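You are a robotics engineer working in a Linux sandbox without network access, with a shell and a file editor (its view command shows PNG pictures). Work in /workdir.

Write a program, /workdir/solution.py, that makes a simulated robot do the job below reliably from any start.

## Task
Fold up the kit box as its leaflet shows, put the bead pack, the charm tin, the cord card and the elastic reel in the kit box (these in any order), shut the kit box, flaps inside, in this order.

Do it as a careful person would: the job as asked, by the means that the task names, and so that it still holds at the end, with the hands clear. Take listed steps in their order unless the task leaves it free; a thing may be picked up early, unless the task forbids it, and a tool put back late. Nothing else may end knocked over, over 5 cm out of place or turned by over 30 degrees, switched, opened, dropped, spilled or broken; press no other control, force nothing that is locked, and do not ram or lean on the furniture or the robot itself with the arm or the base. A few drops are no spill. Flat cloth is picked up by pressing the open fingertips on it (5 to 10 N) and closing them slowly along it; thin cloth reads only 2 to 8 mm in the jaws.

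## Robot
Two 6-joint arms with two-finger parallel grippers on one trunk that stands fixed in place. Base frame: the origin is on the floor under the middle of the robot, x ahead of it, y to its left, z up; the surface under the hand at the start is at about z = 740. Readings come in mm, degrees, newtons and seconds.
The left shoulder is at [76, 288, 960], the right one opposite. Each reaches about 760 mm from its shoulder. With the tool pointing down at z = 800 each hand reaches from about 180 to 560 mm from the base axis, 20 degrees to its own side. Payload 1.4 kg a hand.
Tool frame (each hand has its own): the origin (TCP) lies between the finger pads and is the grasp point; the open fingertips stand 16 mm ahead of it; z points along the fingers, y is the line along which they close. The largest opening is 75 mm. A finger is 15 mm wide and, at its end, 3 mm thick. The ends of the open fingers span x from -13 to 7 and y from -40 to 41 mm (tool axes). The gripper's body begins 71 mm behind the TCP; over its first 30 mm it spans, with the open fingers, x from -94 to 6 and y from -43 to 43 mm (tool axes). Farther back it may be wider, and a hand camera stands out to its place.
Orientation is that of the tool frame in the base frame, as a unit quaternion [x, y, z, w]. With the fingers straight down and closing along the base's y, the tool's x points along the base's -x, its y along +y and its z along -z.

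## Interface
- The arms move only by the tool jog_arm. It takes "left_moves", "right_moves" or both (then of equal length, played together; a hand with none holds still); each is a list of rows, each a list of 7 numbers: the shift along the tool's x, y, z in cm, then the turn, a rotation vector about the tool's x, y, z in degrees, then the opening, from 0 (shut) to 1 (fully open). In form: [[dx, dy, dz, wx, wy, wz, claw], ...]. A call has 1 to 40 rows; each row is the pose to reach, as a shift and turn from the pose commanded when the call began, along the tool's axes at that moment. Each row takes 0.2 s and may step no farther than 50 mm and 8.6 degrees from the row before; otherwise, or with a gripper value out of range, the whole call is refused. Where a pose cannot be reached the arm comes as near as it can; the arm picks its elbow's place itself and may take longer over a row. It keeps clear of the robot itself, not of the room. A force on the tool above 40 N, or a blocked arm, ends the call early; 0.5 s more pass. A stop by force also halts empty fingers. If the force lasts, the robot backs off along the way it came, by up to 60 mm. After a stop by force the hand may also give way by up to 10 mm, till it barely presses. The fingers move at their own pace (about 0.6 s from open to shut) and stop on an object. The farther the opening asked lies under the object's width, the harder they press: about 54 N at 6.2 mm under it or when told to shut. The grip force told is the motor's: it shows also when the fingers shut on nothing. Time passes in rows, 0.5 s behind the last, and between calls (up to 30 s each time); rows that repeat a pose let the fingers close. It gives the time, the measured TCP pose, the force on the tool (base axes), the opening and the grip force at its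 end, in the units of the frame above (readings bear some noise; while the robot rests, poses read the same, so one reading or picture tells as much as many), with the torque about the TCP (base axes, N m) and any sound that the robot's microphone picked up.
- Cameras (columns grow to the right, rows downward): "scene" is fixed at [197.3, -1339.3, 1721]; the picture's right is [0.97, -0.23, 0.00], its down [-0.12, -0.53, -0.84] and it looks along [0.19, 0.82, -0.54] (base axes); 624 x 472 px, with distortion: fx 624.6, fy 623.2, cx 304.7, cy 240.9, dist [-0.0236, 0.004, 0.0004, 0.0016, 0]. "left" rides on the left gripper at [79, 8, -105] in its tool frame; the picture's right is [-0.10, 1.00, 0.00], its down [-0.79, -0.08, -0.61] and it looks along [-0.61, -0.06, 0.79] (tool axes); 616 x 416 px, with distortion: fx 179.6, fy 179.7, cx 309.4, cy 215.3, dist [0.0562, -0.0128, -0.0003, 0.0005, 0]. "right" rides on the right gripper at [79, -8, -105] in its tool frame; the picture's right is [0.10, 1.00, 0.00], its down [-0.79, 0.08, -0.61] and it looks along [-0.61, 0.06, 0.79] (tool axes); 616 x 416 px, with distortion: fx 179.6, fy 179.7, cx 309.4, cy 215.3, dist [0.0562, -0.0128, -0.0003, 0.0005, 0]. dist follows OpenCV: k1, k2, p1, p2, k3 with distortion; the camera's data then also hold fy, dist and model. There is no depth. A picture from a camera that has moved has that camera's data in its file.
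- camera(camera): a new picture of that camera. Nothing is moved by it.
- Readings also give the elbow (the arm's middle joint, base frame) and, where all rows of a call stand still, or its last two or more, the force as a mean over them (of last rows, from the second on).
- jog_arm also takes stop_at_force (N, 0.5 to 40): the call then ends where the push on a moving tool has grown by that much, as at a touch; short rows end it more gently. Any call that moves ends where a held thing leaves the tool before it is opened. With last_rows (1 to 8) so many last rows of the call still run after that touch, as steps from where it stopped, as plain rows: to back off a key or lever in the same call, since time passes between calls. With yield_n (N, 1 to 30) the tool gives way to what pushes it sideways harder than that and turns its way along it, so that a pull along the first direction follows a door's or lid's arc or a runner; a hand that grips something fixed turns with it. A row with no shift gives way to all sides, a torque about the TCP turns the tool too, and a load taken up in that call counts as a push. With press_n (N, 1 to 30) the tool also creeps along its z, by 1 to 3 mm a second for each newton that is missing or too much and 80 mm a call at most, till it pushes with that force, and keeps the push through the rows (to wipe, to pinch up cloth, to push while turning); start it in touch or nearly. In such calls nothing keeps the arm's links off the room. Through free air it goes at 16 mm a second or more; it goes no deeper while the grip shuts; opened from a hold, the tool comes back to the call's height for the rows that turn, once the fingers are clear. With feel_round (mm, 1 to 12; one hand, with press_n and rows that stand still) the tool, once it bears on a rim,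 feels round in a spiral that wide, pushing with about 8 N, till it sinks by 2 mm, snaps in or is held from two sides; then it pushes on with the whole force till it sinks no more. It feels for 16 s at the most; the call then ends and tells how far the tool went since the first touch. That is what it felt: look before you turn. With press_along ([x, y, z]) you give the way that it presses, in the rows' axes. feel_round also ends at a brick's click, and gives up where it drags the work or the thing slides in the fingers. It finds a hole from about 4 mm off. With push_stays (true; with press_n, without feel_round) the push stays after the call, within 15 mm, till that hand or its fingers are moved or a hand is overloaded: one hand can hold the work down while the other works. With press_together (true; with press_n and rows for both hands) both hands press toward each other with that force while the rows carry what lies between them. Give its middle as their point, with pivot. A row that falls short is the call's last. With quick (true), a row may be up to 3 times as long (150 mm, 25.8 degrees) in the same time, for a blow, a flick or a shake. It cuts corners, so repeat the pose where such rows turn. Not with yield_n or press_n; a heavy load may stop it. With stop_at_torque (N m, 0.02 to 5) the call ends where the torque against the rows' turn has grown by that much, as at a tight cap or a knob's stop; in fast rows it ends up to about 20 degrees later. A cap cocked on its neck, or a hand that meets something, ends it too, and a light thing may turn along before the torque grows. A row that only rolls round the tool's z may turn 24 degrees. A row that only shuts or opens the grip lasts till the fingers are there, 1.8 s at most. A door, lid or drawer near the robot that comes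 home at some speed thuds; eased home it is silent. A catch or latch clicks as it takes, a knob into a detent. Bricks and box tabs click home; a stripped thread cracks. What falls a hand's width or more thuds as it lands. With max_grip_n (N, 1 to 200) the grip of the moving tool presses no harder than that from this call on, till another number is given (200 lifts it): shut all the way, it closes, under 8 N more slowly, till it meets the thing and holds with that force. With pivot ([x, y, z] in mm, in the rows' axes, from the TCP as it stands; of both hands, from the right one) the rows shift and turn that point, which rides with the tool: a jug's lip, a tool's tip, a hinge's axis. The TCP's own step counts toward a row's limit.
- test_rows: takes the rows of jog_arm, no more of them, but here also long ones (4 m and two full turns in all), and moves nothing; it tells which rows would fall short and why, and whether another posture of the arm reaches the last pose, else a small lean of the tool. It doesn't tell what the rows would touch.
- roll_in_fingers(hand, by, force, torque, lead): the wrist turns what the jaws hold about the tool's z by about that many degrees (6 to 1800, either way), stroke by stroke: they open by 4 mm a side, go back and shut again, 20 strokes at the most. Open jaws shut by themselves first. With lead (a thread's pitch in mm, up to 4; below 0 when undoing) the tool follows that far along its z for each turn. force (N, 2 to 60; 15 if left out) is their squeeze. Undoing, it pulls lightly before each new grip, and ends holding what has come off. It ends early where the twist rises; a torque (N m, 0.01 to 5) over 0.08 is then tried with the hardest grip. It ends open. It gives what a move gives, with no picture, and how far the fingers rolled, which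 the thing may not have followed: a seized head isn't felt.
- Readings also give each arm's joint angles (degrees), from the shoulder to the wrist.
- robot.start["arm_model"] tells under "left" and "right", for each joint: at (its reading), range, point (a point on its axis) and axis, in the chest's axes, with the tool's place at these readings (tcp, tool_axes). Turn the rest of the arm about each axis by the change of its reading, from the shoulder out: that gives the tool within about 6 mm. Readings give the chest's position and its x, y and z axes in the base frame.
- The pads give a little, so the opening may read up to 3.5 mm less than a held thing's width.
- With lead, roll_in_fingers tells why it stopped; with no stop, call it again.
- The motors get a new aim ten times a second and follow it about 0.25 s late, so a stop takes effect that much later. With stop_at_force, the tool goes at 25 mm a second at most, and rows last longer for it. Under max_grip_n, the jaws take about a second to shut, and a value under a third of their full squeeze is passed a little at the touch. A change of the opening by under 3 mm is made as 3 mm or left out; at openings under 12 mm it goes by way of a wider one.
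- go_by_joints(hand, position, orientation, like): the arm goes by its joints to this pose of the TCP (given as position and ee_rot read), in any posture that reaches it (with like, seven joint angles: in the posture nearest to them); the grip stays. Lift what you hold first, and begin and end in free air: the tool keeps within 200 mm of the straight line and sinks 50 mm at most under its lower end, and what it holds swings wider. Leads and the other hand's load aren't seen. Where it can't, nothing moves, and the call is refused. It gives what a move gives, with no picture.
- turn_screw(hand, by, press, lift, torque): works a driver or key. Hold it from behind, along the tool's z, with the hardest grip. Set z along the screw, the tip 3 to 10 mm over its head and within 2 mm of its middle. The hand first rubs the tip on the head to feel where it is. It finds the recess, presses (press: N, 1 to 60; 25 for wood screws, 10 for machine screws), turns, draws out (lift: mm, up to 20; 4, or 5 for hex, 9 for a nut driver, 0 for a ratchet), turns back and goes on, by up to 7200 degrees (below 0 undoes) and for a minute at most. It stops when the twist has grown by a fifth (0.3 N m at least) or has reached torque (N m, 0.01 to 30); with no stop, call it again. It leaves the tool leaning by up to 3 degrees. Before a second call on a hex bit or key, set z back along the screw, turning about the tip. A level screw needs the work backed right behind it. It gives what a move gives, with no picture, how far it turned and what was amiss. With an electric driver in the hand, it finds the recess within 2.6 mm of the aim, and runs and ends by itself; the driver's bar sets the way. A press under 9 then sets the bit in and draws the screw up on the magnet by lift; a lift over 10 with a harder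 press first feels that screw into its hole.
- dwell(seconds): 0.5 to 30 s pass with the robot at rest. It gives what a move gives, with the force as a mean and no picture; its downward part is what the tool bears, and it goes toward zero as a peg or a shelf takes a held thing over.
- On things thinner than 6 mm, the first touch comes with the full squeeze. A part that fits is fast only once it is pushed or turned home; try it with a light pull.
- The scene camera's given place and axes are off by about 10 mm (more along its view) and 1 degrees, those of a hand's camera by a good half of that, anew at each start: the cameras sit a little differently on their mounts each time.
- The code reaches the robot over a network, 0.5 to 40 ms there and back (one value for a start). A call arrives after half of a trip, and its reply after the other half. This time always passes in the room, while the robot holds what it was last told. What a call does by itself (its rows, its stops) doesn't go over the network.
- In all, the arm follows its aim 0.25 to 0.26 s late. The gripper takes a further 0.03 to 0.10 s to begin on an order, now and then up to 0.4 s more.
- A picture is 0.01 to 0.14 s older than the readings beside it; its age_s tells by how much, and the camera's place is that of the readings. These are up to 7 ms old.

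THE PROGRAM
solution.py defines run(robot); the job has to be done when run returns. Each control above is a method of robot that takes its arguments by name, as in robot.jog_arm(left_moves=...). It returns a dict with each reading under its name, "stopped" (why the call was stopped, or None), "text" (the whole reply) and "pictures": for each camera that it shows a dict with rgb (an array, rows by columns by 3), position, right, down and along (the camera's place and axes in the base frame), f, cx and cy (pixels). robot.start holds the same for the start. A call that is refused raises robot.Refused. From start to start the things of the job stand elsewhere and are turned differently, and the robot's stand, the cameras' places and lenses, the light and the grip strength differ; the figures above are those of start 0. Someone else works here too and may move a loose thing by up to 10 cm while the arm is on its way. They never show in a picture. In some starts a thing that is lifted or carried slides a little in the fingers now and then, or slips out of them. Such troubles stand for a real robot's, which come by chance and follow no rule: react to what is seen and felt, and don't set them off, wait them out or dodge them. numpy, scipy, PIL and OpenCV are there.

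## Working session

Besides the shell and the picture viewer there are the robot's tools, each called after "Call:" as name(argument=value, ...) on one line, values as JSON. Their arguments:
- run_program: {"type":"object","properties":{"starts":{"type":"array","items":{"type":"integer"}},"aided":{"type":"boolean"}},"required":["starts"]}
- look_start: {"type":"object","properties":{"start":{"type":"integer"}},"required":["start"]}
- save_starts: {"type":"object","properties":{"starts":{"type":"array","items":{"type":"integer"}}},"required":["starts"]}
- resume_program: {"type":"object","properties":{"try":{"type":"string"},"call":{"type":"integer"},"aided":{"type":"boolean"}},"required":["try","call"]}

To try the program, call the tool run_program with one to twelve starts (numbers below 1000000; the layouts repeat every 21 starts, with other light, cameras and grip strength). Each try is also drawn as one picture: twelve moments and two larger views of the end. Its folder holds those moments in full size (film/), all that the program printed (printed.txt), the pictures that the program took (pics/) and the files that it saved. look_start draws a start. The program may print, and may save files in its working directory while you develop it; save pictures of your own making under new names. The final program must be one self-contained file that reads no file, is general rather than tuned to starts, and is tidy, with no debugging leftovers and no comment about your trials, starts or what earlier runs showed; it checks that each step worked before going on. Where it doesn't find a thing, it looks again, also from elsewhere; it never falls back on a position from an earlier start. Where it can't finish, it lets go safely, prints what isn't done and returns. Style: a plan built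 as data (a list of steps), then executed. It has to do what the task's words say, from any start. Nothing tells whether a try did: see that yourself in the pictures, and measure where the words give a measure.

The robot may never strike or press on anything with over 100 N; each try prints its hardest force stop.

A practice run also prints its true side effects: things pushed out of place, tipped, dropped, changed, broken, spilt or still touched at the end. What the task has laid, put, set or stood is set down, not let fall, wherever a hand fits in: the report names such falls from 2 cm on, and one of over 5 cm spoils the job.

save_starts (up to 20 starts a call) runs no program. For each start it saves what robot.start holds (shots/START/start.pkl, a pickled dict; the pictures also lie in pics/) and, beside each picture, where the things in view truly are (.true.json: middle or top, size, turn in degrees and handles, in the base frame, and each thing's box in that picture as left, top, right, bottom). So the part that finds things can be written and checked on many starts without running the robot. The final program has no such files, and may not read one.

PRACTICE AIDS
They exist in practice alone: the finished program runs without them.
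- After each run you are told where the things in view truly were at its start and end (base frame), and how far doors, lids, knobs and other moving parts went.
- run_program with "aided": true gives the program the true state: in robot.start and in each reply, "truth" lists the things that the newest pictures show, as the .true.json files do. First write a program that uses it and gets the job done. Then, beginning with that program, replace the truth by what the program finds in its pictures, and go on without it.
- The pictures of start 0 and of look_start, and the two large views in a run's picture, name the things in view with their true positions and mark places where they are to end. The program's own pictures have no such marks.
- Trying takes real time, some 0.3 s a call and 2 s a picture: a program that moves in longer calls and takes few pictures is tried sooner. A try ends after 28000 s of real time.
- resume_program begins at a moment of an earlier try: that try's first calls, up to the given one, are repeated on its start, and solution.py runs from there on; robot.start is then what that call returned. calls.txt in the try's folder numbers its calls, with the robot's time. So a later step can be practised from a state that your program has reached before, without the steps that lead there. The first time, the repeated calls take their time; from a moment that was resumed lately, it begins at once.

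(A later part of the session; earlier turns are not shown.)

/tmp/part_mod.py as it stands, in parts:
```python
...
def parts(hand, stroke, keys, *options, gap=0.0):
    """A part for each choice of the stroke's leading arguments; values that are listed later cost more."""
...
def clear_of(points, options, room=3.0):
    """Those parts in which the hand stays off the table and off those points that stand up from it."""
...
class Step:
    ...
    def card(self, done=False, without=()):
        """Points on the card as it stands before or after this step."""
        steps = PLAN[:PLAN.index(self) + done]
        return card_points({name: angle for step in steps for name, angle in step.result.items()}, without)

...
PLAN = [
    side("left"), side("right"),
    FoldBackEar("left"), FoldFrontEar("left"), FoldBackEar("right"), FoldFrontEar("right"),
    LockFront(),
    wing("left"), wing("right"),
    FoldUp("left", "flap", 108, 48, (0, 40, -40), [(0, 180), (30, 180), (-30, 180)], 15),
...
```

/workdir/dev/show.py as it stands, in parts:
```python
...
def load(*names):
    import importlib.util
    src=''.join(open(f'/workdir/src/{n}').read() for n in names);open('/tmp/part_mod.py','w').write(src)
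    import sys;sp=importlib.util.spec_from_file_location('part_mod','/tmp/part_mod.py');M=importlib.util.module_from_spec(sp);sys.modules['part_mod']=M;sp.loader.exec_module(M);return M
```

```bash
cd /workdir && cat src/i_steps.py
```

```text
# ---------------------------------------------------------------- the steps

class Step:
    """A step has a title, the angles at which it leaves creases, its teams, and a way to perform it."""
    title, result, known_teams = "", {}, None

    def card(self, done=False, without=()):
        """Points on the card as it stands before or after this step."""
        steps = PLAN[:PLAN.index(self) + done]
        return card_points({name: angle for step in steps for name, angle in step.result.items()}, without)

    def teams(self, job):
        self.known_teams = self.known_teams or self.find_teams()
        return self.known_teams


class FoldUp(Step):
    """Lift a flat panel by its edge and bend it so far that it springs back to where it belongs."""

    def __init__(self, hand, name, bend, rest, alongs, holds, grab):
        self.hand, self.name, self.bend, self.rest = hand, name, bend, rest
        self.alongs, self.holds, self.grab = alongs, holds, grab
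        self.title, self.result, self.width = f"fold up the {name}", {name: rest}, PANELS[name].width

    def find_teams(self):
        w = self.width
        keys = [(0, w + 16, 0), (35, w + 2, -28), (4, w + 22, 35), (90, w - 12, 35), (self.bend, w - 12, 35)]
        workers = parts(self.hand, partial(at_panel, self.name), keys, self.alongs, (12, 24, 35), (1, -1))
        away = bearing(*-PANELS[self.name].outward[:2])
        return pairs(clear_of(self.card(), workers),
                     clear_of(self.card(done=True), holders(OTHER[self.hand], self.holds, away)))

    def raise_edge(self, job, stroke):
        """Press the fingertip against the panel's edge and let friction take the edge up with it."""
        arms, hand, w, out = job.arms, self.hand, self.width, PANELS[self.name].outward
        arms.go({hand: shift(z=8) @ stroke(0, w + 13, 0)})
        arms.go({hand: stroke(0, w + 12, 0)}, push={hand: -3 * Z}, mm=4)
        job.braced(hand, stroke(0, w + 3, 0), -3 * out - 3 * Z, mm=3)
        job.braced(hand, stroke(0, w + 3, 0), -self.grab * out - 2 * Z, hold=1)
        for angle in (10, 20, 28, 35):
            push = min(angle / 5, 4) * radial(self.name, angle + 90) - self.grab * radial(self.name, angle)
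            job.braced(hand, stroke(angle, w + 3, -max(angle - 7, 0)), push, mm=4, degrees=4)
        job.braced(hand, [stroke(28, w + 12, -20), stroke(15, w + 18, 5)], np.zeros(3))

    def perform(self, job, worker, holder):
        arms, hand, w, stroke = job.arms, self.hand, self.width, worker.stroke

        def contact(angle):
            return tip_of(stroke(angle, w - 12, 35)), radial(self.name, angle + 90)

        job.approach({hand: stroke(0, w + 13, 0), holder.hand: holder.stroke()})
        job.hold(holder, 22)
        if job.tracker.angles[self.name] < 12:
            self.raise_edge(job, stroke)
        arms.go({hand: [stroke(15, w + 18, 35), stroke(3, w + 16, 35)]})
        job.braced(hand, stroke(4, w - 9, 35), np.zeros(3), mm=6)
        job.follow(hand, lambda angle: stroke(angle, w - 12, 35), contact, 10, self.bend, 3, 12)
        if self.rest > 60:
            arms.wait(6)
        back = np.arange(self.bend - 20, self.rest - 30, -20)
        job.braced(hand, [stroke(angle, w - 10, 35) for angle in back] + [stroke(self.rest - 25, w + 14, 35)],
                   np.zeros(3), mm=12)
        job.tracker.expect_angles(self.result)
        angle = job.measure({self.name: np.arange(0, 130, 4)})[self.name]
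        if angle < self.rest - 14:
            raise Failed(f"it stands at {angle:.0f} degrees")


class FoldEar(Step):
    """Swing an ear in past its place, so that it springs back to lie along the wall."""

    def __init__(self, hand, end):
        self.hand, self.name, self.side = hand, f"{hand} {end} ear", f"{hand} side"
        self.title, self.result = f"fold in the {self.name}", {self.name: 88}

    def with_holders(self, workers):
        spots = [(-SIGN[self.hand] * x, 0) for x in (35, 15)]
        return pairs(clear_of(self.card(without=[self.name]), workers, -1),
                     clear_of(self.card(done=True), holders(OTHER[self.hand], spots, OUTWARD[OTHER[self.hand]])))

    def check(self, job):
        job.tracker.expect_angles(self.result)
        angles = job.measure({self.side: np.arange(55, 96, 8), self.name: np.arange(0, 121, 8)})
        if angles[self.name] < 68:
            raise Failed(f"it stands at {angles[self.name]:.0f} degrees")


class FoldBackEar(FoldEar):
    def __init__(self, hand):
        super().__init__(hand, "back")

    def find_teams(self):
        keys = [(-45, 45), (25,), (90,), (165,)]
        return self.with_holders(parts(self.hand, partial(at_back_ear, self.hand), keys, (22, 10), (50, 25), (0, 18)))

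    def perform(self, job, worker, holder):
        arms, hand, stroke = job.arms, self.hand, worker.stroke
        job.approach({hand: stroke(-45, 45), holder.hand: holder.stroke()})
        job.hold(holder, 12)
        arms.go({hand: stroke(-45, 45)})
        for begin, end in ((-20, 25), (25, 80), (80, 140), (140, 165)):
            push = 1.2 * np.array([-SIGN[hand] * cos(end), -sin(end), 0])
            arms.go({hand: [stroke(angle) for angle in np.linspace(begin, end, 6)[1:]]}, push={hand: push}, mm=10)
        arms.go({hand: [stroke(angle) for angle in (140, 115, 90, 70)]}, mm=15)
        self.check(job)


class FoldFrontEar(FoldEar):
    def __init__(self, hand):
        super().__init__(hand, "front")

    def find_teams(self):
        keys = [(-5,), (90,), (170,)]
        return self.with_holders(parts(self.hand, partial(on_front_ear, self.hand), keys, (10, 25, 40), (10, 24), gap=6))

    def perform(self, job, worker, holder):
        arms, hand, stroke = job.arms, self.hand, worker.stroke
        begin = job.tracker.angles[self.name] - 5
        job.approach({hand: stroke(begin), holder.hand: holder.stroke()}, gap={hand: 42})
        job.hold(holder, 12)
        arms.go({hand: stroke(begin)})
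        arms.go({hand: stroke(begin + 15)}, gap={hand: 22})
        arms.go({hand: stroke(begin + 35)}, gap={hand: 6}, hold=3)
        arms.go({hand: [stroke(angle) for angle in np.linspace(begin + 45, 170, 14)]}, mm=10, degrees=8, hold=2)
        arms.go({hand: [stroke(angle) for angle in (160, 140, 120, 100, 88)]}, degrees=8)
        self.check(job)


class LockFront(Step):
    """Raise the front wall, roll the inner wall over the ears and press its tabs into their slots."""
    title, result = "raise and lock the front wall", {"front wall": 90, "wall top": 81, "inner wall": 98}
    TILT = about(np.array([0.0, 260.0, 0.0]), X, -5.5)

    def find_teams(self):
        grips = parts("left", partial(on_side, "left"), [()], (90, 270), (15, 30), (15, -15, 30))
        workers = parts("right", at_front, [(-8,), (12,), (90,), (150,), (200,), (250,)], (10, 35), (15, 28))
        return pairs(workers, clear_of(self.card(without=["left side"]), grips))

    def get_under(self, job, stroke, grip):
        """Tip the front off the table and slide the other hand's fingers under it."""
        arms, wedge = job.arms, stroke(12)
        wedge = shift(z=8 - tip_of(wedge)[2]) @ wedge
        arms.go({"left": self.TILT @ grip, "right": shift(y=-32, z=40) @ wedge})
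        arms.go({"right": shift(y=-28) @ wedge})
        arms.go({"right": wedge}, mm=8)
        arms.go({"left": grip, "right": wedge}, push={"left": (0, -2, -6), "right": (0, 2, 2)}, mm=5, hold=2)

    def perform(self, job, worker, holder):
        arms, stroke, grip = job.arms, worker.stroke, holder.stroke()
        along, pitch = stroke.args
        contact = partial(front_contact, along)
        upright = turn(Y, -pitch) @ attitude(270, 0, 0, -1)

        def keep_up():
            """The box goes with the hand that pinches it."""
            held = arms.frame @ arms.pose("left") @ inverse(grip)
            yaw = bearing(*held[:2, 0])
            corner = apply(held, tip_of(grip)) - turn(Z, yaw) @ tip_of(grip)
            job.tracker.expect_place((*corner[:2], yaw))
            arms.frame = on_table(job.tracker.place)

        job.approach({"left": grip, "right": stroke(-8)}, gap={"left": 48})
        job.pinch(holder)
        self.get_under(job, stroke, grip)
        arms.go({"left": grip}, push={"left": -16 * Z})
        keep_up()
        stage = job.follow("right", stroke, contact, 12, 90, 2.5, 6, between=keep_up)
        job.follow("right", stroke, contact, stage, 250, 4, 10, gap=front_gap, step=14, between=keep_up)
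        for gap, force in ((20, 4), (15, 6), (12, 8), (0, 10)):
            job.braced("right", reach((along, -66 + max(gap, 9) / 2, 18), upright), -force * Z,
                       gap={"right": gap}, mm=4, hold=2)
        arms.go({"right": reach((along, -61, 18), upright)}, gap={"right": 30}, hold=3)
        keep_up()
        arms.heard = ""
        arms.go({"right": reach((along, -61, 62), upright)})
        arms.go({"right": reach((along, -60, 60), upright)}, gap={"right": 0}, hold=3)
        arms.go({"right": reach((along, -60, 50), upright)}, mm=5)
        for force in (5, 12, 18):
            arms.go({"right": reach((along, -60, 46), upright)}, push={"right": -force * Z}, hold=2)
            if "click" in arms.heard:
                break
        job.ease(*HANDS)
        arms.go({"left": arms.aim("left")}, gap={"left": 24}, hold=2)
        job.tracker.expect_angles({**self.result, **{f"{h} {n}": 90 for h in HANDS for n in ("side", "front ear")}})
        if "click" not in arms.heard:
            raise Failed("the tabs did not click")
        job.measure()


class RaiseLid(Step):
    """Lift the lid by its flap, so that it stays far enough off the table for a hand to get behind it."""
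    title, result = "raise the lid", {"back wall": 18, "lid": 29}

    @staticmethod
    def under_flap(pitch, side, raised, flap=48.0, off=3.0):
        place = fold({"back wall": 0.42 * raised, "lid": 0.58 * raised, "flap": flap})["flap"]
        return reach(apply(place, (0, 239, -off)), attitude(90, np.interp(raised, [0, 90], [55, 35]), pitch, side))

    def find_teams(self):
        workers = parts("left", self.under_flap, [(0,), (50,), (105,)], (15, 28, 0), (1,))
        return pairs(workers, clear_of(self.card(done=True), holders("right", [(0, 12)], 270)))

    def perform(self, job, worker, holder):
        arms = job.arms
        stroke = partial(worker.stroke, flap=job.tracker.angles["flap"])

        def contact(raised):
            return tip_of(stroke(raised)), unit(tip_of(stroke(raised + 1)) - tip_of(stroke(raised)))

        job.approach({"left": shift(y=35) @ stroke(0), "right": holder.stroke()})
        job.hold(holder, 18)
        arms.go({"left": shift(y=35) @ stroke(0)})
        arms.go({"left": stroke(0)}, mm=8)
        job.follow("left", stroke, contact, 0, 105, 2, 7, step=15)
        job.braced("left", [stroke(raised) for raised in (90, 70, 50, 35)] + [shift(y=35) @ stroke(35)], np.zeros(3))
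        job.tracker.expect_angles(self.result)
        angles = job.measure({"back wall": np.arange(0, 41, 5), "lid": np.arange(0, 51, 5)})
        if angles["back wall"] + angles["lid"] < 35:
            raise Failed("it lies too low")


class Pack(Step):
    """Take a good from where it lies and set it down on the box's floor."""

    def __init__(self, name):
        self.name, self.good, self.title = name, GOODS[name], f"put the {name} in the box"

    def span(self, camera):
        """The good's size along the jaws, with the camera at a bearing from its length."""
        return self.good.length if camera % 180 else self.good.width

    def best_pick(self, job, hand, camera, pitch):
        """The margin and the stroke of the best grasp that can end with this attitude in the box."""
        place = job.table.goods[self.name]
        turns = range(0, 360, 20) if self.good.round else (0, 180)
        picks = parts(hand, grasp, [((0, 0), job.table.foot(place))], [camera + t for t in turns], [pitch],
                      gap=min(self.span(camera) + 24, OPENING))
        return max(((job.planner.margin(pick, on_table([place]), self.name)[0] + pick.cost, pick.stroke)
                    for pick in picks), key=lambda rated: rated[0])

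    def teams(self, job):
        if self.name not in job.table.goods:
            self.find(job)
        packed = [step.good for step in PLAN[:PLAN.index(self)] if isinstance(step, Pack)]
        tops = [patch(np.subtract(g.slot, 40), np.add(g.slot, 40), 4, 3 + g.height - TABLE) for g in packed]
        points = np.vstack([self.card()] + [top[g.distance(top, (*g.slot, 0), g.length) < 0] for g, top in zip(packed, tops)])
        teams = []
        for hand, camera in itertools.product(("right", "left"), (180, 270, 0, 90)):
            drops = parts(hand, grasp, [(self.good.slot, 3.0)], [camera], (21, 12, 30, 38), gap=self.span(camera) + 6)
            for drop in clear_of(points, drops, 0):
                margin = self.best_pick(job, hand, *drop.stroke.args)[0]
                drop.cost += max(7 - margin, 0) + (self.span(camera) > 50)
                teams.append((drop,))
        return teams

    def find(self, job):
        for views in SURVEY:
            if job.spot(self.name, job.view(views)) is not None:
                return
        raise Failed("it is not to be seen")

    def take(self, job, hand, camera, pitch):
        arms, table = job.arms, job.table
        stroke, first = self.best_pick(job, hand, camera, pitch)[1], table.goods[self.name]

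        def over(height):
            place = table.goods[self.name]
            return inverse(arms.frame) @ on_table(place) @ stroke((0, 0), table.foot(place) + height)

        arms.rise(*HANDS, height=100)
        arms.travel({hand: over(85), OTHER[hand]: None}, gap={hand: OPENING})
        for height in (32, 20):
            picture = arms.picture(hand)
            if job.spot(self.name, [picture], table.goods[self.name]) is None and job.spot(self.name, [picture]) is None:
                del table.goods[self.name]
                raise Failed("it is gone")
            if norm(table.goods[self.name][:2] - first[:2]) > 30:
                raise Failed("it has been moved")
            arms.go({hand: over(height)}, mm=15, hold=1)
        arms.go({hand: over(20)}, gap={hand: self.span(camera) + 24})
        arms.go({hand: over(0)}, mm=8, hold=1)
        arms.go({hand: over(0)}, gap={hand: 0.0}, hold=6, max_grip_n=16)
        self.check_held(job, hand, camera)
        arms.go({hand: over(58)}, mm=20)

    def check_held(self, job, hand, camera):
        if abs(job.arms.gap(hand) - self.span(camera)) > 7:
            del job.table.goods[self.name]
            raise Failed("it is not between the fingers")

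    def perform(self, job, drop):
        arms, hand, (camera, pitch) = job.arms, drop.hand, drop.stroke.args
        self.take(job, hand, camera, pitch)
        self.check_held(job, hand, camera)
        arms.travel({hand: drop.stroke(self.good.slot, 64)})
        self.check_held(job, hand, camera)
        job.take_in([arms.picture(hand)], job.tracker.place, 4)
        arms.go({hand: drop.stroke(self.good.slot, 52)}, mm=10, hold=1)
        arms.go({hand: drop.stroke(self.good.slot, 8)}, mm=12)
        arms.go({hand: drop.stroke(self.good.slot, 3)}, push={hand: -1.5 * Z}, mm=3, hold=1)
        self.check_held(job, hand, camera)
        del job.table.goods[self.name]
        arms.go({hand: arms.pose(hand)}, gap={hand: arms.gap(hand) + 9}, hold=3, max_grip_n=200)
        arms.rise(hand, height=100)


class Shut(Step):
    """Push the lid over, steer its flap behind the front wall with a finger, and press it down."""
    title, result = "shut the box", {"back wall": 90, "lid": 90, "flap": 90}
    RADIUS = 60.0

    def find_teams(self):
        pushers = parts("left", on_lid, [(18, 29, self.RADIUS, 60, 20), (90, 40, self.RADIUS, 40),
                                         (90, 65, self.RADIUS, 35), (90, 90, self.RADIUS, 35)], (15, 28, 0), (1,))
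        guides = parts("right", before_box, [(-45, 43, 60), (-45, 43, 60), (-96, 59, 13), (-50, 51, 13)], (20, 30, 10), (-1,))
        return pairs(pushers, guides)

    def perform(self, job, pusher, guide):
        arms, front = job.arms, guide.stroke
        wall, lid = (job.tracker.angles[name] for name in ("back wall", "lid"))

        def stroke(raised, off=0.0):
            back = np.interp(raised, [wall + lid, 135], [wall, 91])
            return pusher.stroke(back, raised - back, self.RADIUS, np.interp(raised, [45, 140], [60, 35]), off)

        def contact(raised):
            return tip_of(stroke(raised)), unit(tip_of(stroke(raised + 4)) - tip_of(stroke(raised - 4)))

        behind = stroke(wall + lid, 14)
        job.approach({"left": shift(y=85) @ behind, "right": front(-45, 43, 60)})
        arms.go({"left": shift(y=70, z=25) @ behind, "right": front(-45, 52, 60)})
        arms.go({"right": front(-45, 43, 60)}, push={"right": (0, 1, -12)}, mm=5, hold=2)
        arms.go({"left": behind}, mm=15)
        job.follow("left", stroke, contact, wall + lid, 153, 2, 8, step=15)
        arms.go({"left": stroke(154), "right": front(-45, 48, 60)}, push={"left": (0, -1.2, -2.5)})
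        job.steer({"left": stroke(154), "right": front(-47, 54, 60)}, 2)
        arms.go({"right": [front(-75, 60, 60), front(-100, 64, 45), front(-98, 59, 13)]}, mm=12, push={"right": arms.push("right")})
        job.steer({"left": stroke(159), "right": front(-94, 59, 13)}, 2)
        for y, z in ((-78, 59), (-72, 56), (-66, 53), (-60, 51), (-55, 50)):
            job.steer({"left": stroke(158), "right": front(y, z, 13)})
        for _ in range(6):
            job.steer({"left": stroke(158), "right": front(-50, 51, 13)})
            if arms.tip("right")[1] > -53:
                break
        for raised in (162, 166, 169, 170, 170, 170):
            job.steer({"left": stroke(raised), "right": front(-51, 51, 13)})
            if arms.tip("left")[2] < tip_of(stroke(167))[2]:
                break
        arms.go({"right": front(-80, 56, 13)}, mm=10)
        arms.go({"left": stroke(176)}, push={"left": (0, -2, -4)}, mm=4)
        job.steer({"left": stroke(182)}, 3)
        job.ease("left")
        job.tracker.expect_angles(self.result)
        angles = job.measure({"back wall": np.arange(40, 91, 10), "lid": np.arange(30, 97, 6)})
        if angles["back wall"] + angles["lid"] < 170:
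            raise Failed("the lid stands open")


def side(hand):
    spots = [(-SIGN[hand] * x, 0) for x in (30, 50)]
    return FoldUp(hand, f"{hand} side", 152, 83, (0, 25, -25), spots, 11)


def wing(hand):
    return FoldUp(hand, f"{hand} wing", 184, 100, (0, -15, 15), [(-SIGN[hand] * x, 170) for x in (15, 35)], 11)


PLAN = [
    side("left"), side("right"),
    FoldBackEar("left"), FoldFrontEar("left"), FoldBackEar("right"), FoldFrontEar("right"),
    LockFront(),
    wing("left"), wing("right"),
    FoldUp("left", "flap", 108, 48, (0, 40, -40), [(0, 180), (30, 180), (-30, 180)], 15),
    RaiseLid(),
    Pack("bead pack"), Pack("cord card"), Pack("charm tin"), Pack("elastic reel"),
    Shut(),
]
ATTEMPTS = 4


def attempt(job, steps):
    """Do the first of these steps, again if it fails."""
    for left in reversed(range(ATTEMPTS)):
        try:
            return steps[0].perform(job, *job.make_ready(steps))
        except Failed as trouble:
            print(f"{steps[0].title}: {trouble}")
            job.let_go()
            if not left:
                raise


def run(robot):
    job, todo = Job(robot), list(PLAN)
    try:
        job.survey()
        while todo:
            attempt(job, todo)
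            todo.pop(0)
    except (Failed, robot.Refused) as trouble:
        print(f"Giving up: {trouble}. Not done: {'; '.join(step.title for step in todo)}.")
    job.arms.rise(*HANDS, height=job.headroom() + 40)
```

```bash
cd /workdir && cat src/e_scene.py dev/t_plan.py dev/show.py dev/mk.py; ls dev runs | head -150
```

```text
# ---------------------------------------------------------------- the table and the goods

LEAFLET_HEIGHT = 320.0


@dataclass
class Thing:
    """A flat block, or a disc if it is as long as it is wide."""
    length: float
    width: float
    height: float
    coloured: float         # the length of the part that has its colour
    colour: object = None   # tells its pixels by their tint
    slot: tuple = None      # its place in the box

    @property
    def round(self):
        return self.length == self.width

    def distance(self, points, place, length):
        """How far points lie outside its outline."""
        local = (points[..., :2] - place[:2]) @ turn(Z, place[2])[:2, :2]
        if self.round:
            return norm(local) - self.width / 2
        beyond = abs(local) - (length / 2, self.width / 2)
        return norm(np.maximum(beyond, 0)) + np.minimum(beyond.max(-1), 0)

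    def match(self, votes, points, yaws):
        """The place at which its outline best parts high votes within from low ones without, and how well."""
        cell = points[1, 0, 0] - points[0, 0, 0]
        count = int((np.hypot(self.length, self.width) / 2 + 10) / cell)
        across, scores = cell * np.arange(-count, count + 1), []
        for yaw in yaws:
            beyond = self.distance(grid(across, across), (0, 0, yaw), self.coloured).reshape(len(across), -1)
            inside = np.clip(0.5 - beyond / cell, 0, 1)
            around = (1 - inside) * (beyond < 9)
            stencil = (inside / inside.sum() - around / around.sum()) / 2
            scores.append(cv2.filter2D(votes, -1, stencil, borderType=cv2.BORDER_CONSTANT))
        score = np.max(scores)
        k, i, j = np.median(np.argwhere(np.array(scores) >= score - 0.004), 0).round().astype(int)
        return np.array([*points[i, j, :2], yaws[k]]), score


BOARD = Thing(290, 100, 6, 290)
GOODS = {
    "bead pack": Thing(58, 30, 17, 56, lambda r, b: (r > 0.08) & (b > 0.03) & (abs(b - r + 0.01) < 0.1), (-42, 26)),
    "cord card": Thing(62, 32, 17, 46, lambda r, b: (r > 0.3) & (b < -0.08) & (r + b > 0.12), (42, 26)),
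    "charm tin": Thing(43, 43, 17, 43, lambda r, b: (abs(r + 0.045) < 0.08) & (abs(b - 0.05) < 0.1), (-42, -20)),
    "elastic reel": Thing(46, 46, 16, 46, lambda r, b: (b > 0.28) & (b > r + 0.1), (42, -20)),
}


def patch(low, high, cell, height=0.0):
    """A grid of points at a height over the table."""
    xs, ys = (np.arange(a, b, cell) for a, b in zip(low, high))
    return grid(xs, ys, [TABLE + height]).reshape(len(xs), len(ys), 3)


def from_above(tracker, pictures, masks, points, heights=(0.0,)):
    """Votes from -1 to 1 on whether masks show over points at all these heights; 0 where nothing is seen."""
    total, count = 0.0, 1e-9
    for picture, mask in zip(pictures, masks):
        camera, layer = tracker.camera(picture), np.where(tracker.own_gripper(picture), np.nan, 2.0 * mask - 1)
        values = np.min([picture.sample(layer, picture.project(camera, points + z * Z), np.nan, 1) for z in heights], 0)
        weights = np.isfinite(values) * (200 / norm(points - camera[:3, 3])) ** 3
        total, count = total + weights * np.nan_to_num(values), count + weights
    return total / count * (count > 0.02)


def find_good(tracker, pictures, good, low, high, foot):
    """The place (x, y, yaw) of a good that stands at a height within a rectangle, or None."""
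    masks = [opened(good.colour(p.red, p.blue) & ~tracker.own_gripper(p), 3) for p in pictures]
    masks, yaws = [~opened(~mask, 15) for mask in masks], np.arange(0, 180, 15.0)
    for cell in (2.0, 1.0):
        points = patch(low, high, cell, foot)
        votes = from_above(tracker, pictures, masks, points, (3.0, good.height))
        place, score = good.match(votes, points, [0.0] if good.round else yaws)
        low, high, yaws = place[:2] - 50, place[:2] + 50, place[2] + np.arange(-14, 15, 2.0)
    find_good.score = score
    return place if score > 0.42 else None


class Table:
    """The mat, and how far points stay from what lies on it and stands round it."""

    def __init__(self, tracker, pictures):
        points = patch((100, -600), (1000, 800), 4.0)
        local = apply(inverse(tracker.box()), points)
        blank = grown(np.any([panel.covers(local) for panel in PANELS.values()], 0), 7)
        votes = from_above(tracker, pictures, [p.mat for p in pictures], points)
        mat = opened(votes > 0, 3)
        parts = ndimage.label(mat | blank)[0]
        mat &= parts == parts[blank].max()
        xs, ys = points[mat.sum(1) > 20, 0, 0], points[0, mat.sum(0) > 12, 1]
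        self.low, self.high = np.array([xs[0], ys[0]]), np.array([xs[-1], ys[-1]])
        inside = ((points[..., :2] > self.low) & (points[..., :2] < self.high)).all(-1)
        self.board = BOARD.match(np.where(inside & ~blank, -votes, -1.0), points, np.arange(0, 180, 3.0))[0]
        self.goods = {}

    def foot(self, place):
        """How high over the table a good stands at a place."""
        return BOARD.height * (BOARD.distance(place, self.board, BOARD.length) < 0)

    def from_edge(self, points):
        """How far points lie within the table's near and right edges."""
        return (points[..., :2] - self.low).min(-1) + 15

    def room(self, points, but=None):
        """The distance of points from the leaflet and the tools behind the mat, and from the goods.

        The board counts too, unless a good is left out in order to take it.
        """
        solids = [((self.high + (-30, 70) - points[..., :2]).min(-1), LEAFLET_HEIGHT)]
        solids += [(GOODS[name].distance(points, place, GOODS[name].length), self.foot(place) + GOODS[name].height)
                   for name, place in self.goods.items() if name != but]
        if not but:
            solids.append((BOARD.distance(points, self.board, BOARD.length), BOARD.height))
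        aside = np.array([solid[0] for solid in solids])
        above = np.array([points[..., 2] - TABLE - solid[1] for solid in solids])
        return np.where((aside > 0) & (above > 0), np.hypot(aside, above), np.maximum(aside, above)).min(0)


import sys,pickle,time,glob,os;sys.path.insert(0,'dev')
from show import *
M=load(*sorted(os.listdir('src')));np.set_printoptions(precision=0,suppress=True,linewidth=200)
D=pickle.load(open('dev/tabs.pkl','rb'))
def mkjob(s):
    j=M.Job.__new__(M.Job);j.tracker=M.Tracker.__new__(M.Tracker);j.tracker.__dict__=pickle.loads(pickle.dumps(D[s][0]));j.table=M.Table.__new__(M.Table);j.table.__dict__=pickle.loads(pickle.dumps(D[s][1]));j.planner=M.Planner(j.tracker,j.table);return j
short=lambda st:''.join(w[0] for w in st.title.split()[1:] if w not in('the','up','in','box','and')) or 'shut'
def sim(s,verbose=False):
    j=mkjob(s);t0=time.time();out=[]
    for i,st in enumerate(M.PLAN):
        for _ in range(6):
            team,m=j.planner.choose(st.teams(j))
            if m>=M.ENOUGH: break
            grips=M.side_grips() if j.tracker.angles['left side']>55 else M.flat_grips()
            path=j.planner.route(grips,(k.teams(j) for k in M.PLAN[i:]))
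            if len(path)<2: break
            g,path=j.planner.leg(grips,path);j.tracker.expect_place(path[-1]);out.append('>%d,%d,%d'%tuple(path[-1]))
        out.append(f'{short(st)}{m:.0f}' if m>=M.ENOUGH else f'**{short(st)}{m:.0f}**')
        if verbose: print(st.title,[(p.hand[0],p.stroke.args) for p in team])
        j.tracker.expect_angles(st.result)
        if isinstance(st,M.Pack): del j.table.goods[st.name]
    print(s,' '.join(out),'%.0fs'%(time.time()-t0),flush=True)
if __name__=='__main__':
    if len(sys.argv)<2:
        j=mkjob(19)
        for st in M.PLAN: t0=time.time();T=st.teams(j);print(st.title,len(T),[len({t[k] for t in T}) for k in range(len(T[0]))] if T else '','%.1f'%(time.time()-t0))
        print(len(M.flat_grips()),[M.tip_of(M.tool_at(h,M.PARK)) for h in M.HANDS])
    for s in sys.argv[1:]: sim(int(s.rstrip('v')),'v' in s)
import cv2,numpy as np
def draw(M,t,p,scale=1.5,label=''):
    im=np.ascontiguousarray(p.lens['rgb'][...,::-1]).copy();im[p.hidden]=(im[p.hidden]*.6+[0,0,60]).astype('u1')
    im=cv2.resize(im,None,fx=scale,fy=scale,interpolation=cv2.INTER_CUBIC)
    o,pt,px,n,g,w=t.outline(p,t.panels(),np.ones(len(M.NAMES),bool));m=p.card_edges(px,n,3)
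    for a,e in zip(px,m): cv2.circle(im,tuple(((a+.5)*scale*16-8).astype(int)),18,(255,0,0) if abs(e)<1.5 else (0,255,255),-1,16,4)
    cv2.putText(im,label,(4,18),0,.6,(255,255,255),2)
    return im
def load(*names):
    import importlib.util
    src=''.join(open(f'/workdir/src/{n}').read() for n in names);open('/tmp/part_mod.py','w').write(src)
    import sys;sp=importlib.util.spec_from_file_location('part_mod','/tmp/part_mod.py');M=importlib.util.module_from_spec(sp);sys.modules['part_mod']=M;sp.loader.exec_module(M);return M
"mk.py exp.py [run-number call]: build an experiment, with the rig's state at that call of an earlier run"
import sys,glob,pickle
src=''.join(open(f'/workdir/dev/{f}').read() for f in('lib1.py','rig2.py','rig3.py','model.py','ops.py',sys.argv[1]))
st=None
if len(sys.argv)>2:
    d=glob.glob(f'/workdir/runs/{int(sys.argv[2]):03d}_*')[0]
    t=float([l for l in open(d+'/calls.txt') if l.split()[0]==sys.argv[3]][0].split()[1])
    S=pickle.load(open(d+'/state.pkl','rb'));k=min(S,key=lambda c:abs(c-t));print('state at',k,'for',t,d);st=S[k]
open('/workdir/solution.py','w').write(src+f'\nSTATE={st!r}\n')
dev:
ba.py
body.py
body2.py
cal19.pkl
cal19b.pkl
dry.py
e1.py
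e10.py
e11.py
e12.py
e13.py
e14.py
e15.py
e16.py
e17.py
e18.py
e19.py
e2.py
e20.py
e21.py
e22.py
e23.py
e24.py
e25.py
e26.py
e27.py
e28.py
e29.py
e3.py
e30.py
e31.py
e32.py
e33.py
e34.py
e35.py
e36.py
e37.py
e38.py
e39.py
e4.py
e5.py
e6.py
e7.py
e8.py
e9.py
flat.py
kin.py
last.sh
lay.py
lib0.py
lib1.py
mk.py
model.py
mont.py
ops.py
rect.py
rig2.py
rig3.py
show.py
t.py
t_cal.py
t_col.py
t_map.py
t_mid.py
t_plan.py
t_tab.py
t_view.py
tabs.pkl
template.png
top.py
trk19.pkl
x1.py

runs:
002_start1
003_start2
004_start19
005_start19
006_start19
007_start19
008_start19
009_start19
010_start19
011_start19
012_start19
013_start19
014_start19
015_start19
016_start19
017_start19
018_start19
019_start19
020_start19
021_start19
022_start19
023_start19
024_start19
025_start19
026_start19
027_start19
028_start19
029_start19
030_start19
031_start19
032_start19
033_start19
034_start19
035_start19
036_start19
037_start19
038_start19
039_start19
040_start19
041_start19
042_start19
043_start19
044_start1
044_start3
044_start4
044_start7
045_start1
045_start3
045_start7
```

View /workdir/start0/pics/000_scene.png

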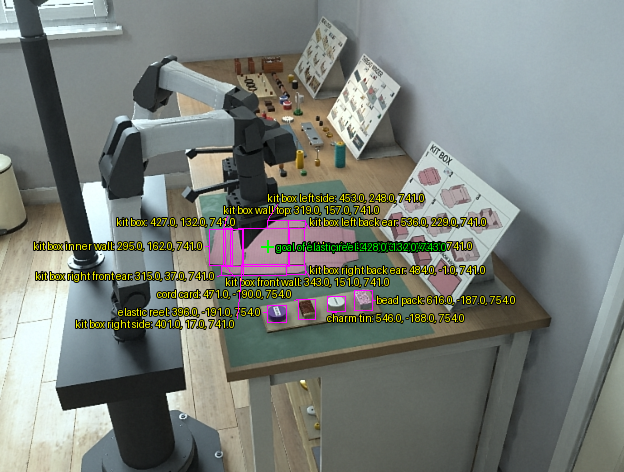

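```bash
cd /workdir && cat dev/ops.py dev/rig3.py; cat dev/e24.py
```

```text
def drag(g,h,goal,at=(0,0),N=6,b=90,l=0,az=0):
    "slide the box to goal (x,y,yaw) under the open fingertips; b: blade direction in box frame"
    g.pic(h);g.rebox();B0=g.B;B1=pose(Rz(goal[2]),[*goal[:2],740]);x=-Rz(b)[:,0]
    H=lambda z:hand([*at,z],lean(l,az),x)
    g.go(**{h:[H(80),H(10)]},claw={h:1});g.go(**{h:H(2)},F={h:[0,0,-N]},mm=5)
    D=inv(B0)@B1;v=(D@H(2)-H(2))[:3,3];v=v/max(np.linalg.norm(v),10)*.55*N
    g.go(**{h:[inv(B0)@between(B0,B1,f)@H(2) for f in np.linspace(0,1,6)[1:]]},F={h:v+[0,0,-N]},mm=8,deg=3,hold=2)
    g.show('dragged',h);g.go(**{h:inv(g.B)@g.true(h)},F={h:[0,0,-2]});g.up(h,70);g.pic(h);g.rebox();print('goal',goal,'got',g.box['centre'],g.box['yaw'])
def front_ear(g,h,s):
    def P(a,dz=0,r=42,z=27,side=84,e=-1,l=10):
        c,n=cs(side);d=np.array([-s*cs(a)[1],e*cs(a)[0],0]);O=np.array([s*(96.5+35*c),e*61,z+dz])
        for b in range(int(a),200,2):
            x=-np.array([-s*cs(b)[1],e*cs(b)[0],0]);T=hand(O+r*d,-x*cs(l)[1]+[0,0,-cs(l)[0]],x)
            if abs(g.toq(h,g.B@T)[5])<115: return T
    g.go(**{h:P(-5,60)},claw={h:.55});g.go(**{h:P(-5)});g.show('over',h)
    g.go(**{h:P(10)},claw={h:.3});g.go(**{h:P(30)},claw={h:.08},hold=3);g.show('fork',h)
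    g.go(**{h:[P(b) for b in np.arange(40,171,10)]},mm=10,deg=8,hold=2);g.show('ear',h)
    g.go(**{h:[P(b) for b in(160,140,120,100,90)]},deg=8);g.show('back',h);g.go(**{h:P(90,50)});g.mark('front ear')
def back_ear(g,h,s):
    c,n=cs(g.ang[h+' side']);u=np.array([0,1,0]);w=np.array([-s,0,0])
    def P(a,r=40,dz=0):
        z=np.interp(a,[25,90],[13,30]);O=np.array([s*(96.5+z*c),61,z+dz]);b=np.interp(a,[0,150],[40,90])
        return hand(O+r*(u*cs(a)[0]+w*cs(a)[1]),lean(22,90-s*90),[-s*cs(b)[0],-cs(b)[1],0])
    g.go(**{h:[P(-45,45,60),P(-45,45)]},claw={h:0})
    for a0,a in((-20,25),(25,80),(80,140),(140,165)):
        g.go(**{h:[P(b) for b in np.linspace(a0,a,6)[1:]]},mm=10,F={h:1.2*(w*cs(a)[0]-u*cs(a)[1])});g.show(f'ear{a}',h)
    g.go(**{h:[P(140),P(115),P(90),P(70),P(70,40,50)]},mm=15);g.mark('back ear')
XF=[-1,0,0]
def side_grip(s,y=15,x=96.5,z=20,b=X): return hand([s*x,y,z],[0,0,-1],b)
def carry(g,h,T,goal,n=8):
    B0=g.B;B1=pose(Rz(goal[2]),[*goal[:2],740]);up=pose(np.eye(3),[0,0,2])
    g.go(**{h:[inv(B0)@between(B0,B1,f)@up@T for f in np.linspace(0,1,n+1)[1:]]},mm=15,deg=5);g.B=B1;g.go(**{h:T})
def front_path(a,phi,r=24):
    "contact point and its push direction for wall angle a, inner wall turned phi"
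    d=lambda t:np.array([0,-cs(t)[0],cs(t)[1]]);n=d(a+phi+90)
    return np.array([35,-64,1.5])+43*d(a)+7*d(a+phi/2)+r*d(a+phi)-3*n,n
def follow(g,h,T):
    "box frame from the hand that grips it at T (box frame)"
    M=g.true(h)@inv(T);yaw=np.degrees(np.arctan2(M[1,0],M[0,0]));p=tipof(g.true(h))-Rz(yaw)@tipof(T)
    g.B=pose(Rz(yaw),[p[0],p[1],740])
def trace(g,h,path,s0,s1,step,f,fmax,holder=None,grip=None,N=18,tag=''):
    "path(s)->(contact point, push direction, hand pose, gap)"
    s=s0;stall=0;T0=None
    for i in range(40):
        b=min(s+step,s1);p,n,T,gap=path(b);n=unit(n+path(s)[1]);kw={h:T};F={h:f*n}
        if holder: kw[holder]=inv(g.B)@g.aim[holder];F[holder]=np.array([-f*n[0]*.5,-f*n[1]*.5,-N])
        g.go(**kw,F=F,claw={h:gap/75},mm=6)
        if holder: follow(g,holder,grip)
        q=(inv(g.B)@g.true(h)@inv(T)@[*p,1])[:3];S=np.arange(s-20,b+25,1.);D=[np.linalg.norm(path(t)[0]-q) for t in S];c=S[np.argmin(D)]
        print(f'{tag} aim{b:.0f} got{c:.0f} off{q-path(c)[0]} f{f:.1f} g{g.r[h+"_finger_gap"]:.0f}',' '.join(f"{k[0]}{k.split()[-1][0]}={g.ang[k]:.0f}" for k in g.watch),(inv(g.B)@[*g.box['centre'],1])[:3])
        stall=stall+1 if c<s+step/4 and f>=fmax else 0
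        f=np.clip(f+(p-q)@n*.25+.2,0,fmax);s=c
        if s>s1-4 or stall>1: break
    return s
def front_path(s,x=10,pitch=15):
    a=min(s,90);phi=s-a;r=np.interp(a,[10,70],[24,31])
    d=lambda t:np.array([0,-cs(t)[0],cs(t)[1]]);n=d(a+phi+90)
    p=np.array([x,-64,1.5])+43*d(a)+7*d(a+phi/2)+r*d(a+phi)-np.interp(a,[10,55],[15,3])*n
    l=np.interp(s,[50,90,135,180,225],[50,35,30,15,0]);gap=max(0,min((phi-10)*1.2,(p[1]-1.5+67.5)/cs(l)[0]+max(0,90-phi)*.5));gap*=gap>12
    R=Ry(-pitch*np.clip((s-50)/80,0,1))@frame(lean(l,270),XF)
    return p,n,hand(p,R[:,2],R[:,0],y=gap/2+1.5,xo=4),gap
def wing_tool(s,a,blade,p,r,y=186,nut=False,side=0):
    w=np.array([s*cs(a)[0],0,cs(a)[1]]);Y=np.array([0,1.,0]);O=np.array([92*s,y,1.5]);out=-w if nut else w
    return hand(O+r*w+side*np.array([-s*cs(a)[1],0,cs(a)[0]]),-(Y*cs(p)[0]+out*cs(p)[1]),-blade*(out*cs(p)[0]-Y*cs(p)[1]))
def truebox(g):
    "true pose of the tray (from the hinge axes), in the rig's frame"
    t={k['name']:k for k in g.things.values()};c=np.array(t['kit box']['centre'])
    x=unit(t['kit box back wall']['axis']);y=np.array(t['kit box back wall']['pivot'])-np.array(t['kit box front wall']['pivot']);y=unit(y-x*(x@y))
    R=np.c_[x,y,np.cross(x,y)];return inv(g.B)@pose(R,c-R[:,2]*1.5)
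CREASE={'right lid wing':([92,186,1.5],[1,0,0],[0,1,0]),'left lid wing':([-92,186,1.5],[-1,0,0],[0,1,0]),'flap':([0,225,1.5],[0,1,0],[1,0,0])}
def fold_tool(name,a,blade,p,r,nut=False,back=0):
    O,u,e=map(np.array,CREASE[name]);w=u*cs(a)[0]+[0,0,cs(a)[1]];out=-w if nut else w;z=-(e*cs(p)[0]+out*cs(p)[1])
    return hand(O+r*w-back*z,z,-blade*(out*cs(p)[0]-e*cs(p)[1]))
BOXPTS=np.array([[x,y,z,1] for x in(-98,98) for y in(-65.5,64) for z in(0,46)]+[[x,219,0,1] for x in(-92,92)]+[[-75,260,0,1],[75,260,0,1]]).T
def place(x,y,yaw,t=0,r=0,z=4):
    M=pose(Rz(yaw)@Rx(t)@Ry(r),[0,0,0])@pose(np.eye(3),[0,60,0]);M[:3,3]+=[x,y,740+z-(M@BOXPTS)[2].min()];return M
class Held:
    "the right hand holds the front wall; the left hand's poses are given in the box's frame"
    def __init__(s,g,G,at,ang): s.g=g;s.G=G;s.at=np.array(at,float);s.ang=ang;s.E=np.eye(4);s.L=inv(place(*at))@g.B@inv(g.B)@g.aim['left']
    def go(s,Ls,at=None,gap=None,tag='',skip=(),**k):
        g=s.g;Ls=Ls if isinstance(Ls,list) else [Ls];n=1 if at is None else 4;at=s.at if at is None else np.array(at,float);K=[s.L]+Ls;A=[];B=[];worst=(99,'');sl=np.full(6,99.)
        gap=g.claw['left']*75 if gap is None else gap
        for i in range(len(Ls)):
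            for j in range(1,n+1):
                f=(i+j/n)/len(Ls);M=inv(g.B)@place(*(s.at*(1-f)+at*f));A.append(M@s.E@between(K[i],K[i+1],j/n));B.append(M@s.G)
                q=ik('left',g.B@A[-1]);m=np.minimum(q-LIM[:,0],LIM[:,1]-q);m[2]=q[2]-BEND-15;sl=np.minimum(sl,m)
            if DRY:
                for f in(.25,.5,.75,1): worst=min(worst,clearance('left',between(K[i],K[i+1],f),gap,s.ang,skip))
        g.go(left=A,**({} if n==1 else dict(right=B)),claw=dict(left=gap/75),**k);s.at=at;s.L=Ls[-1]
        if DRY: print(f'   {tag} slack q{sl.argmin()+1} {sl.min():.0f} clear',worst)
        elif tag:
            D=inv(truebox(g))@inv(g.B)@g.true('left');print(tag,'t',g.r['clock'],'tip err',tipof(D)-tipof(s.L),'g',round(g.r['left_finger_gap']),' '.join(a for a in g.angs().split() if a.split('=')[0] in('bw','l','lf','rlw','llw')))
    def jump(s,L,tag=''):
        g=s.g;M=place(*s.at);a=ik('left',g.aim['left']);b=ik('left',M@L);n=int(abs(b-a).max()/8)+2;P=[fk('left',a+(b-a)*(i+1)/n) for i in range(n)]
        if DRY: print('   jump',tag,min(clearance('left',inv(M)@T,g.claw['left']*75,s.ang) for T in P))
        g.go(left=[inv(g.B)@T for T in P],deg=8,mm=45);s.L=L
    def put(s,at):
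        g=s.g;at=np.array(at,float);P=[place(*(s.at*(1-f)+at*f)) for f in np.linspace(0,1,7)[1:]]
        if DRY: print('   put',min(clearance('left',inv(M)@g.aim['left'],g.claw['left']*75,s.ang) for M in P))
        g.go(right=[inv(g.B)@M@s.G for M in P],mm=15,deg=4);s.at=at;s.L=inv(P[-1])@g.aim['left']
    def fix(s):
        g=s.g;s.E=np.eye(4)
        if not DRY: g.pic('left');s.E=inv(place(*s.at))@g.B@truebox(g);print('fix',s.E[:3,3],rotvec(s.E[:3,:3]))
    def park(s): s.jump(inv(place(*s.at))@hand([400,380,980],lean(30,140),XF),'park')
DRY=False
def fold_flat(H,name,at,fork,nut,at2=None,at3=None,top=135):
    F=lambda a,r=22,back=0:fold_tool(name,a,*fork,r,back=back);N=lambda a,r=32,back=0,out=0:fold_tool(name,(180+a)/2,*nut,r*cs((180-a)/2)[0]-out,True,back);g=H.g
    far=(50,55) if 'left' in name else (35,85) if 'right' in name else (35,35)
    g.claw['left']=.8;H.put(at);H.jump(F(15,75,60) if 'left' in name else F(15,55,30),'near '+name);H.go(F(15,55,30));g.pic('left');H.go([F(15,45),F(15)],tag='over',mm=12);H.go(F(15),gap=0,hold=3,tag='pinched',skip=[name])
    H.go([F(a) for a in np.linspace(15,top,9)[1:]],at2,hold=2,mm=10,tag='folded',skip=[name]);H.go([F(a) for a in np.linspace(top,top-62,5)[1:]],tag='back',skip=[name]);a=H.ang[name]=top-64
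    H.go(F(a),gap=22,hold=1);H.go(F(a,*far),tag='off',mm=15)
    if at3: H.park();H.put(at3)
    H.jump(N(a,back=92,out=10),'round') if 'right' in name else 0;H.jump(N(a,back=65,out=20),'round');g.claw['left']=1;H.go(H.L,hold=2);g.pic('left');H.go([N(a,out=10),N(a)],tag='astride',mm=12)
    for b in(95,120,145,165,180): H.ang[name]=b;H.go(N(b),gap=72*cs((180-b)/2)[1]+3*(b<180),hold=1,tag=f'squeeze{b}',skip=[name,'lid','flap'])
    H.go(N(180),gap=20,hold=1,skip=[name]);H.ang[name]=100;H.go(N(180,out=35,back=60),mm=12,tag='free',skip=[name]);g.pic('left');H.park()
X=[0,-1,0]
def tipof(T): return (T@[0,0,15.5,1])[:3]
class Rig3(Rig2):
    def tip(s,h): return tipof(inv(s.B)@s.true(h))
    def force(s,h):
        "force the hand exerts, from the joints' deflection (box frame)"
        q=s.q(h);T,P,A=chain(h,q);J=np.cross(A,(tipof(T)-P)/1000);tau=np.radians(s.qc[h]-q-s.lean[h]*BAND)*KP
        W=1/(np.radians(BAND)*KP)
        return s.B[:3,:3].T@np.linalg.lstsq(J*W[:,None],tau*W,rcond=None)[0]
    def rebox(s):
        b=s.box;s.B=pose(Rz(b['yaw']),[*b['centre'][:2],740])
    def hold(s,h,x,y,F=18,l=35,az=None):
        az=(180 if h=='left' else 0) if az is None else az
        H=lambda z:hand([x,y,z],lean(l,az),X)
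        s.go(**{h:[H(70),H(10)]},claw={h:0});s.go(**{h:H(2)},F={h:[0,0,-F]},mm=5)
    def up(s,h,z=90):
        T=inv(s.B)@s.true(h);s.aim[h]=s.true(h);T[2,3]+=z-tipof(T)[2];s.go(**{h:T})
    def arc(s,h,o,u,w,R,r,a0,a1,f0,fmax,step=18,tag='',pad=3):
        "push a panel about the hinge through o; u its direction at 0, w at 90 degrees"
        o,u,w=map(np.array,(o,u,w));d=lambda a:u*np.cos(np.radians(a))+w*np.sin(np.radians(a));a=a0;f=f0;stall=0
        for i in range(20):
            b=min(a+step,a1);n=d(b+90)
            s.go(**{h:hand(o+r*d(b)-pad*n,R[:,2],R[:,0])},F={h:f*n},mm=7)
            p=s.tip(h)+pad*n-o;c=np.degrees(np.arctan2(p@w,p@u));c=c+360 if c<-90 else c
            fe=s.force(h)@d(c+90)
            print(f'{tag} aim{b:.0f} got{c:.0f} r{np.hypot(p@w,p@u):.0f} f{f:.1f} fe{fe:.1f}',s.angs())
            stall=stall+1 if c<a+4 and f>=fmax else 0
            f=np.clip(f+(b-c)*np.pi/180*r*.25+.4,0,fmax);a=c
            if a>a1-3 or stall: break
        return a
    def __init__(s,robot):
        super().__init__(robot);s.log={};s.qc={h:s.q(h) for h in HANDS}
        if STATE: s.__dict__.update(pickle.loads(STATE));s.see()
    def play(s,Q,opt={}):
        r=super().play(Q,opt)
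        s.log[r['clock']]=pickle.dumps({k:v for k,v in s.__dict__.items() if k not in('robot','r','log')});pickle.dump(s.log,open('state.pkl','wb'));return r
    def mark(s,tag): s.show('== '+tag)
    def wait(s,t):
        s.r=s.robot.dwell(seconds=t);s.see()
    def angs(s): return ' '.join(f"{''.join(w[0] for w in k.split())}={v:.0f}" for k,v in s.ang.items() if abs(v)>.9)
def about(p,R): return pose(np.eye(3),p)@pose(R,[0,0,0])@pose(np.eye(3),-np.array(p))
cs=lambda a:(np.cos(np.radians(a)),np.sin(np.radians(a)))
def run(robot):
    g=Rig3(robot);g.rebox()
    T=inv(g.B)@g.true('left');g.go(left=T,claw=dict(left=.3),hold=3,opt=dict(max_grip_n=200));g.up('left',90);g.go(left=hand([-60,150,130],lean(20,90),XF));g.pic('left');g.show('free','right')
    g.up('right',70)
    R=Ry(-15)@frame(lean(10,270),XF);Q=lambda z:hand([10,-60.5,z],R[:,2],R[:,0],xo=4)
    g.go(right=Q(65),claw=dict(right=0),hold=2);g.go(right=Q(49),mm=5)
    for f in(3,7,14,22,30):
        g.go(right=Q(47),F=dict(right=[0,0,-f]),hold=3);g.show(f'press{f}','right')
    g.up('right',80);g.pic('right','left');g.show('off');g.wait(20);g.show('later')
```

```bash
cd /workdir && cat > /tmp/t1.py <<'E'
import sys,os;sys.path.insert(0,'dev')
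from show import *
M=load(*sorted(os.listdir('src')));np.set_printoptions(precision=1,suppress=True,linewidth=200)
from functools import partial
st=M.PLAN[3]
W=M.parts(st.hand,partial(M.on_front_ear,st.hand),[(-5,),(90,),(170,)],(10,25,40),(10,24),gap=6)
for r in (-1,-3,-6,-10,-15,-20): print(r,len(M.clear_of(st.card(without=[st.name]),W,r)),len(M.clear_of(st.card(without=[st.name,st.side]),W,r)))
E
python3 /tmp/t1.py
```

```text
-1 0 6
-3 6 6
-6 6 6
-10 6 6
-15 6 6
-20 6 6
```

```bash
cd /workdir && sed -i 's/clear_of(self.card(without=\[self.name\]), workers, -1)/clear_of(self.card(without=[self.name]), workers, -3)/' src/i_steps.py && python3 dev/t_plan.py && timeout 500 python3 dev/t_plan.py 19v 0 1 2
```

```text
fold up the left side 843 [18, 48] 0.1
fold up the right side 735 [18, 42] 0.1
fold in the left back ear 313 [8, 43] 0.0
fold in the left front ear 180 [6, 38] 0.0
fold in the right back ear 313 [8, 43] 0.0
fold in the right front ear 180 [6, 38] 0.0
raise and lock the front wall 8 [4, 2] 0.0
fold up the left wing 586 [15, 46] 0.1
fold up the right wing 526 [15, 42] 0.1
fold up the flap 34 [10, 19] 0.2
raise the lid 54 [3, 18] 0.0
put the bead pack in the box 26 [26] 0.0
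put the cord card in the box 26 [26] 0.0
put the charm tin in the box 16 [16] 0.1
put the elastic reel in the box 16 [16] 0.1
shut the box 9 [3, 3] 0.0
66 [array([349., 300., 888.]), array([ 349., -300.,  888.])]
fold up the left side [('l', ('left side', 0, 12, 1)), ('r', ((30.0, 0), np.float64(-0.0), 32, 10, -1))]
fold up the right side [('r', ('right side', 25, 12, -1)), ('l', ((-30.0, 0), np.float64(-180.0), 32, 10, 1))]
fold in the left back ear [('l', ('left', 22, 50, 18)), ('r', ((35.0, 0), 0.0, 32, 10, -1))]
fold in the left front ear [('l', ('left', 40, 10)), ('r', ((35.0, 0), 0.0, 32, 10, -1))]
fold in the right back ear [('r', ('right', 22, 50, 18)), ('l', ((-35.0, 0), 180.0, 32, 10, 1))]
fold in the right front ear [('r', ('right', 40, 10)), ('l', ((-35.0, 0), 180.0, 32, 10, 1))]
raise and lock the front wall [('r', (10, 15)), ('l', ('left', 90, 15, 30))]
fold up the left wing [('l', ('left wing', 0, 12, 1)), ('r', ((15.0, 170), np.float64(-0.0), 32, 10, -1))]
fold up the right wing [('r', ('right wing', 15, 24, -1)), ('l', ((-15.0, 170), np.float64(-180.0), 32, 10, 1))]
fold up the flap [('l', ('flap', 40, 12, 1)), ('r', ((0, 180), np.float64(-90.0), 32, 32, -1))]
raise the lid [('l', (15, 1)), ('r', ((0, 12), 270, 32, 10, -1))]
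put the bead pack in the box [('r', (180, 21))]
put the cord card in the box [('r', (180, 21))]
put the charm tin in the box [('r', (270, 21))]
put the elastic reel in the box [('r', (270, 21))]
shut the box [('l', (15, 1)), ('r', (20, -1))]
19 ls11 rs10 lbe11 >406,57,-85 lfe10 rbe11 rfe10 >406,147,-18 lfw10 >331,42,-85 lw11 rw9 >376,42,-18 f10 l11 bp11 cc11 ct11 er11 shut11 12s
0 ls11 rs10 lbe11 >398,111,-81 lfe10 rbe10 rfe10 >398,141,-21 lfw10 >323,21,-89 lw11 rw10 >383,21,-29 f9 l11 bp9 cc11 ct11 er11 shut10 11s
1 ls11 >373,74,-94 rs10 lbe11 lfe6 rbe11 rfe10 >448,134,-19 lfw10 >313,14,-79 lw11 rw10 >373,59,-19 f10 l11 bp11 cc11 ct11 er11 shut11 12s
2 ls11 >382,91,-90 rs8 lbe11 lfe6 rbe11 rfe10 >367,196,-8 lfw10 >322,31,-75 lw10 rw9 >367,46,-15 f10 l11 bp11 cc11 ct11 er11 shut11 12s
```

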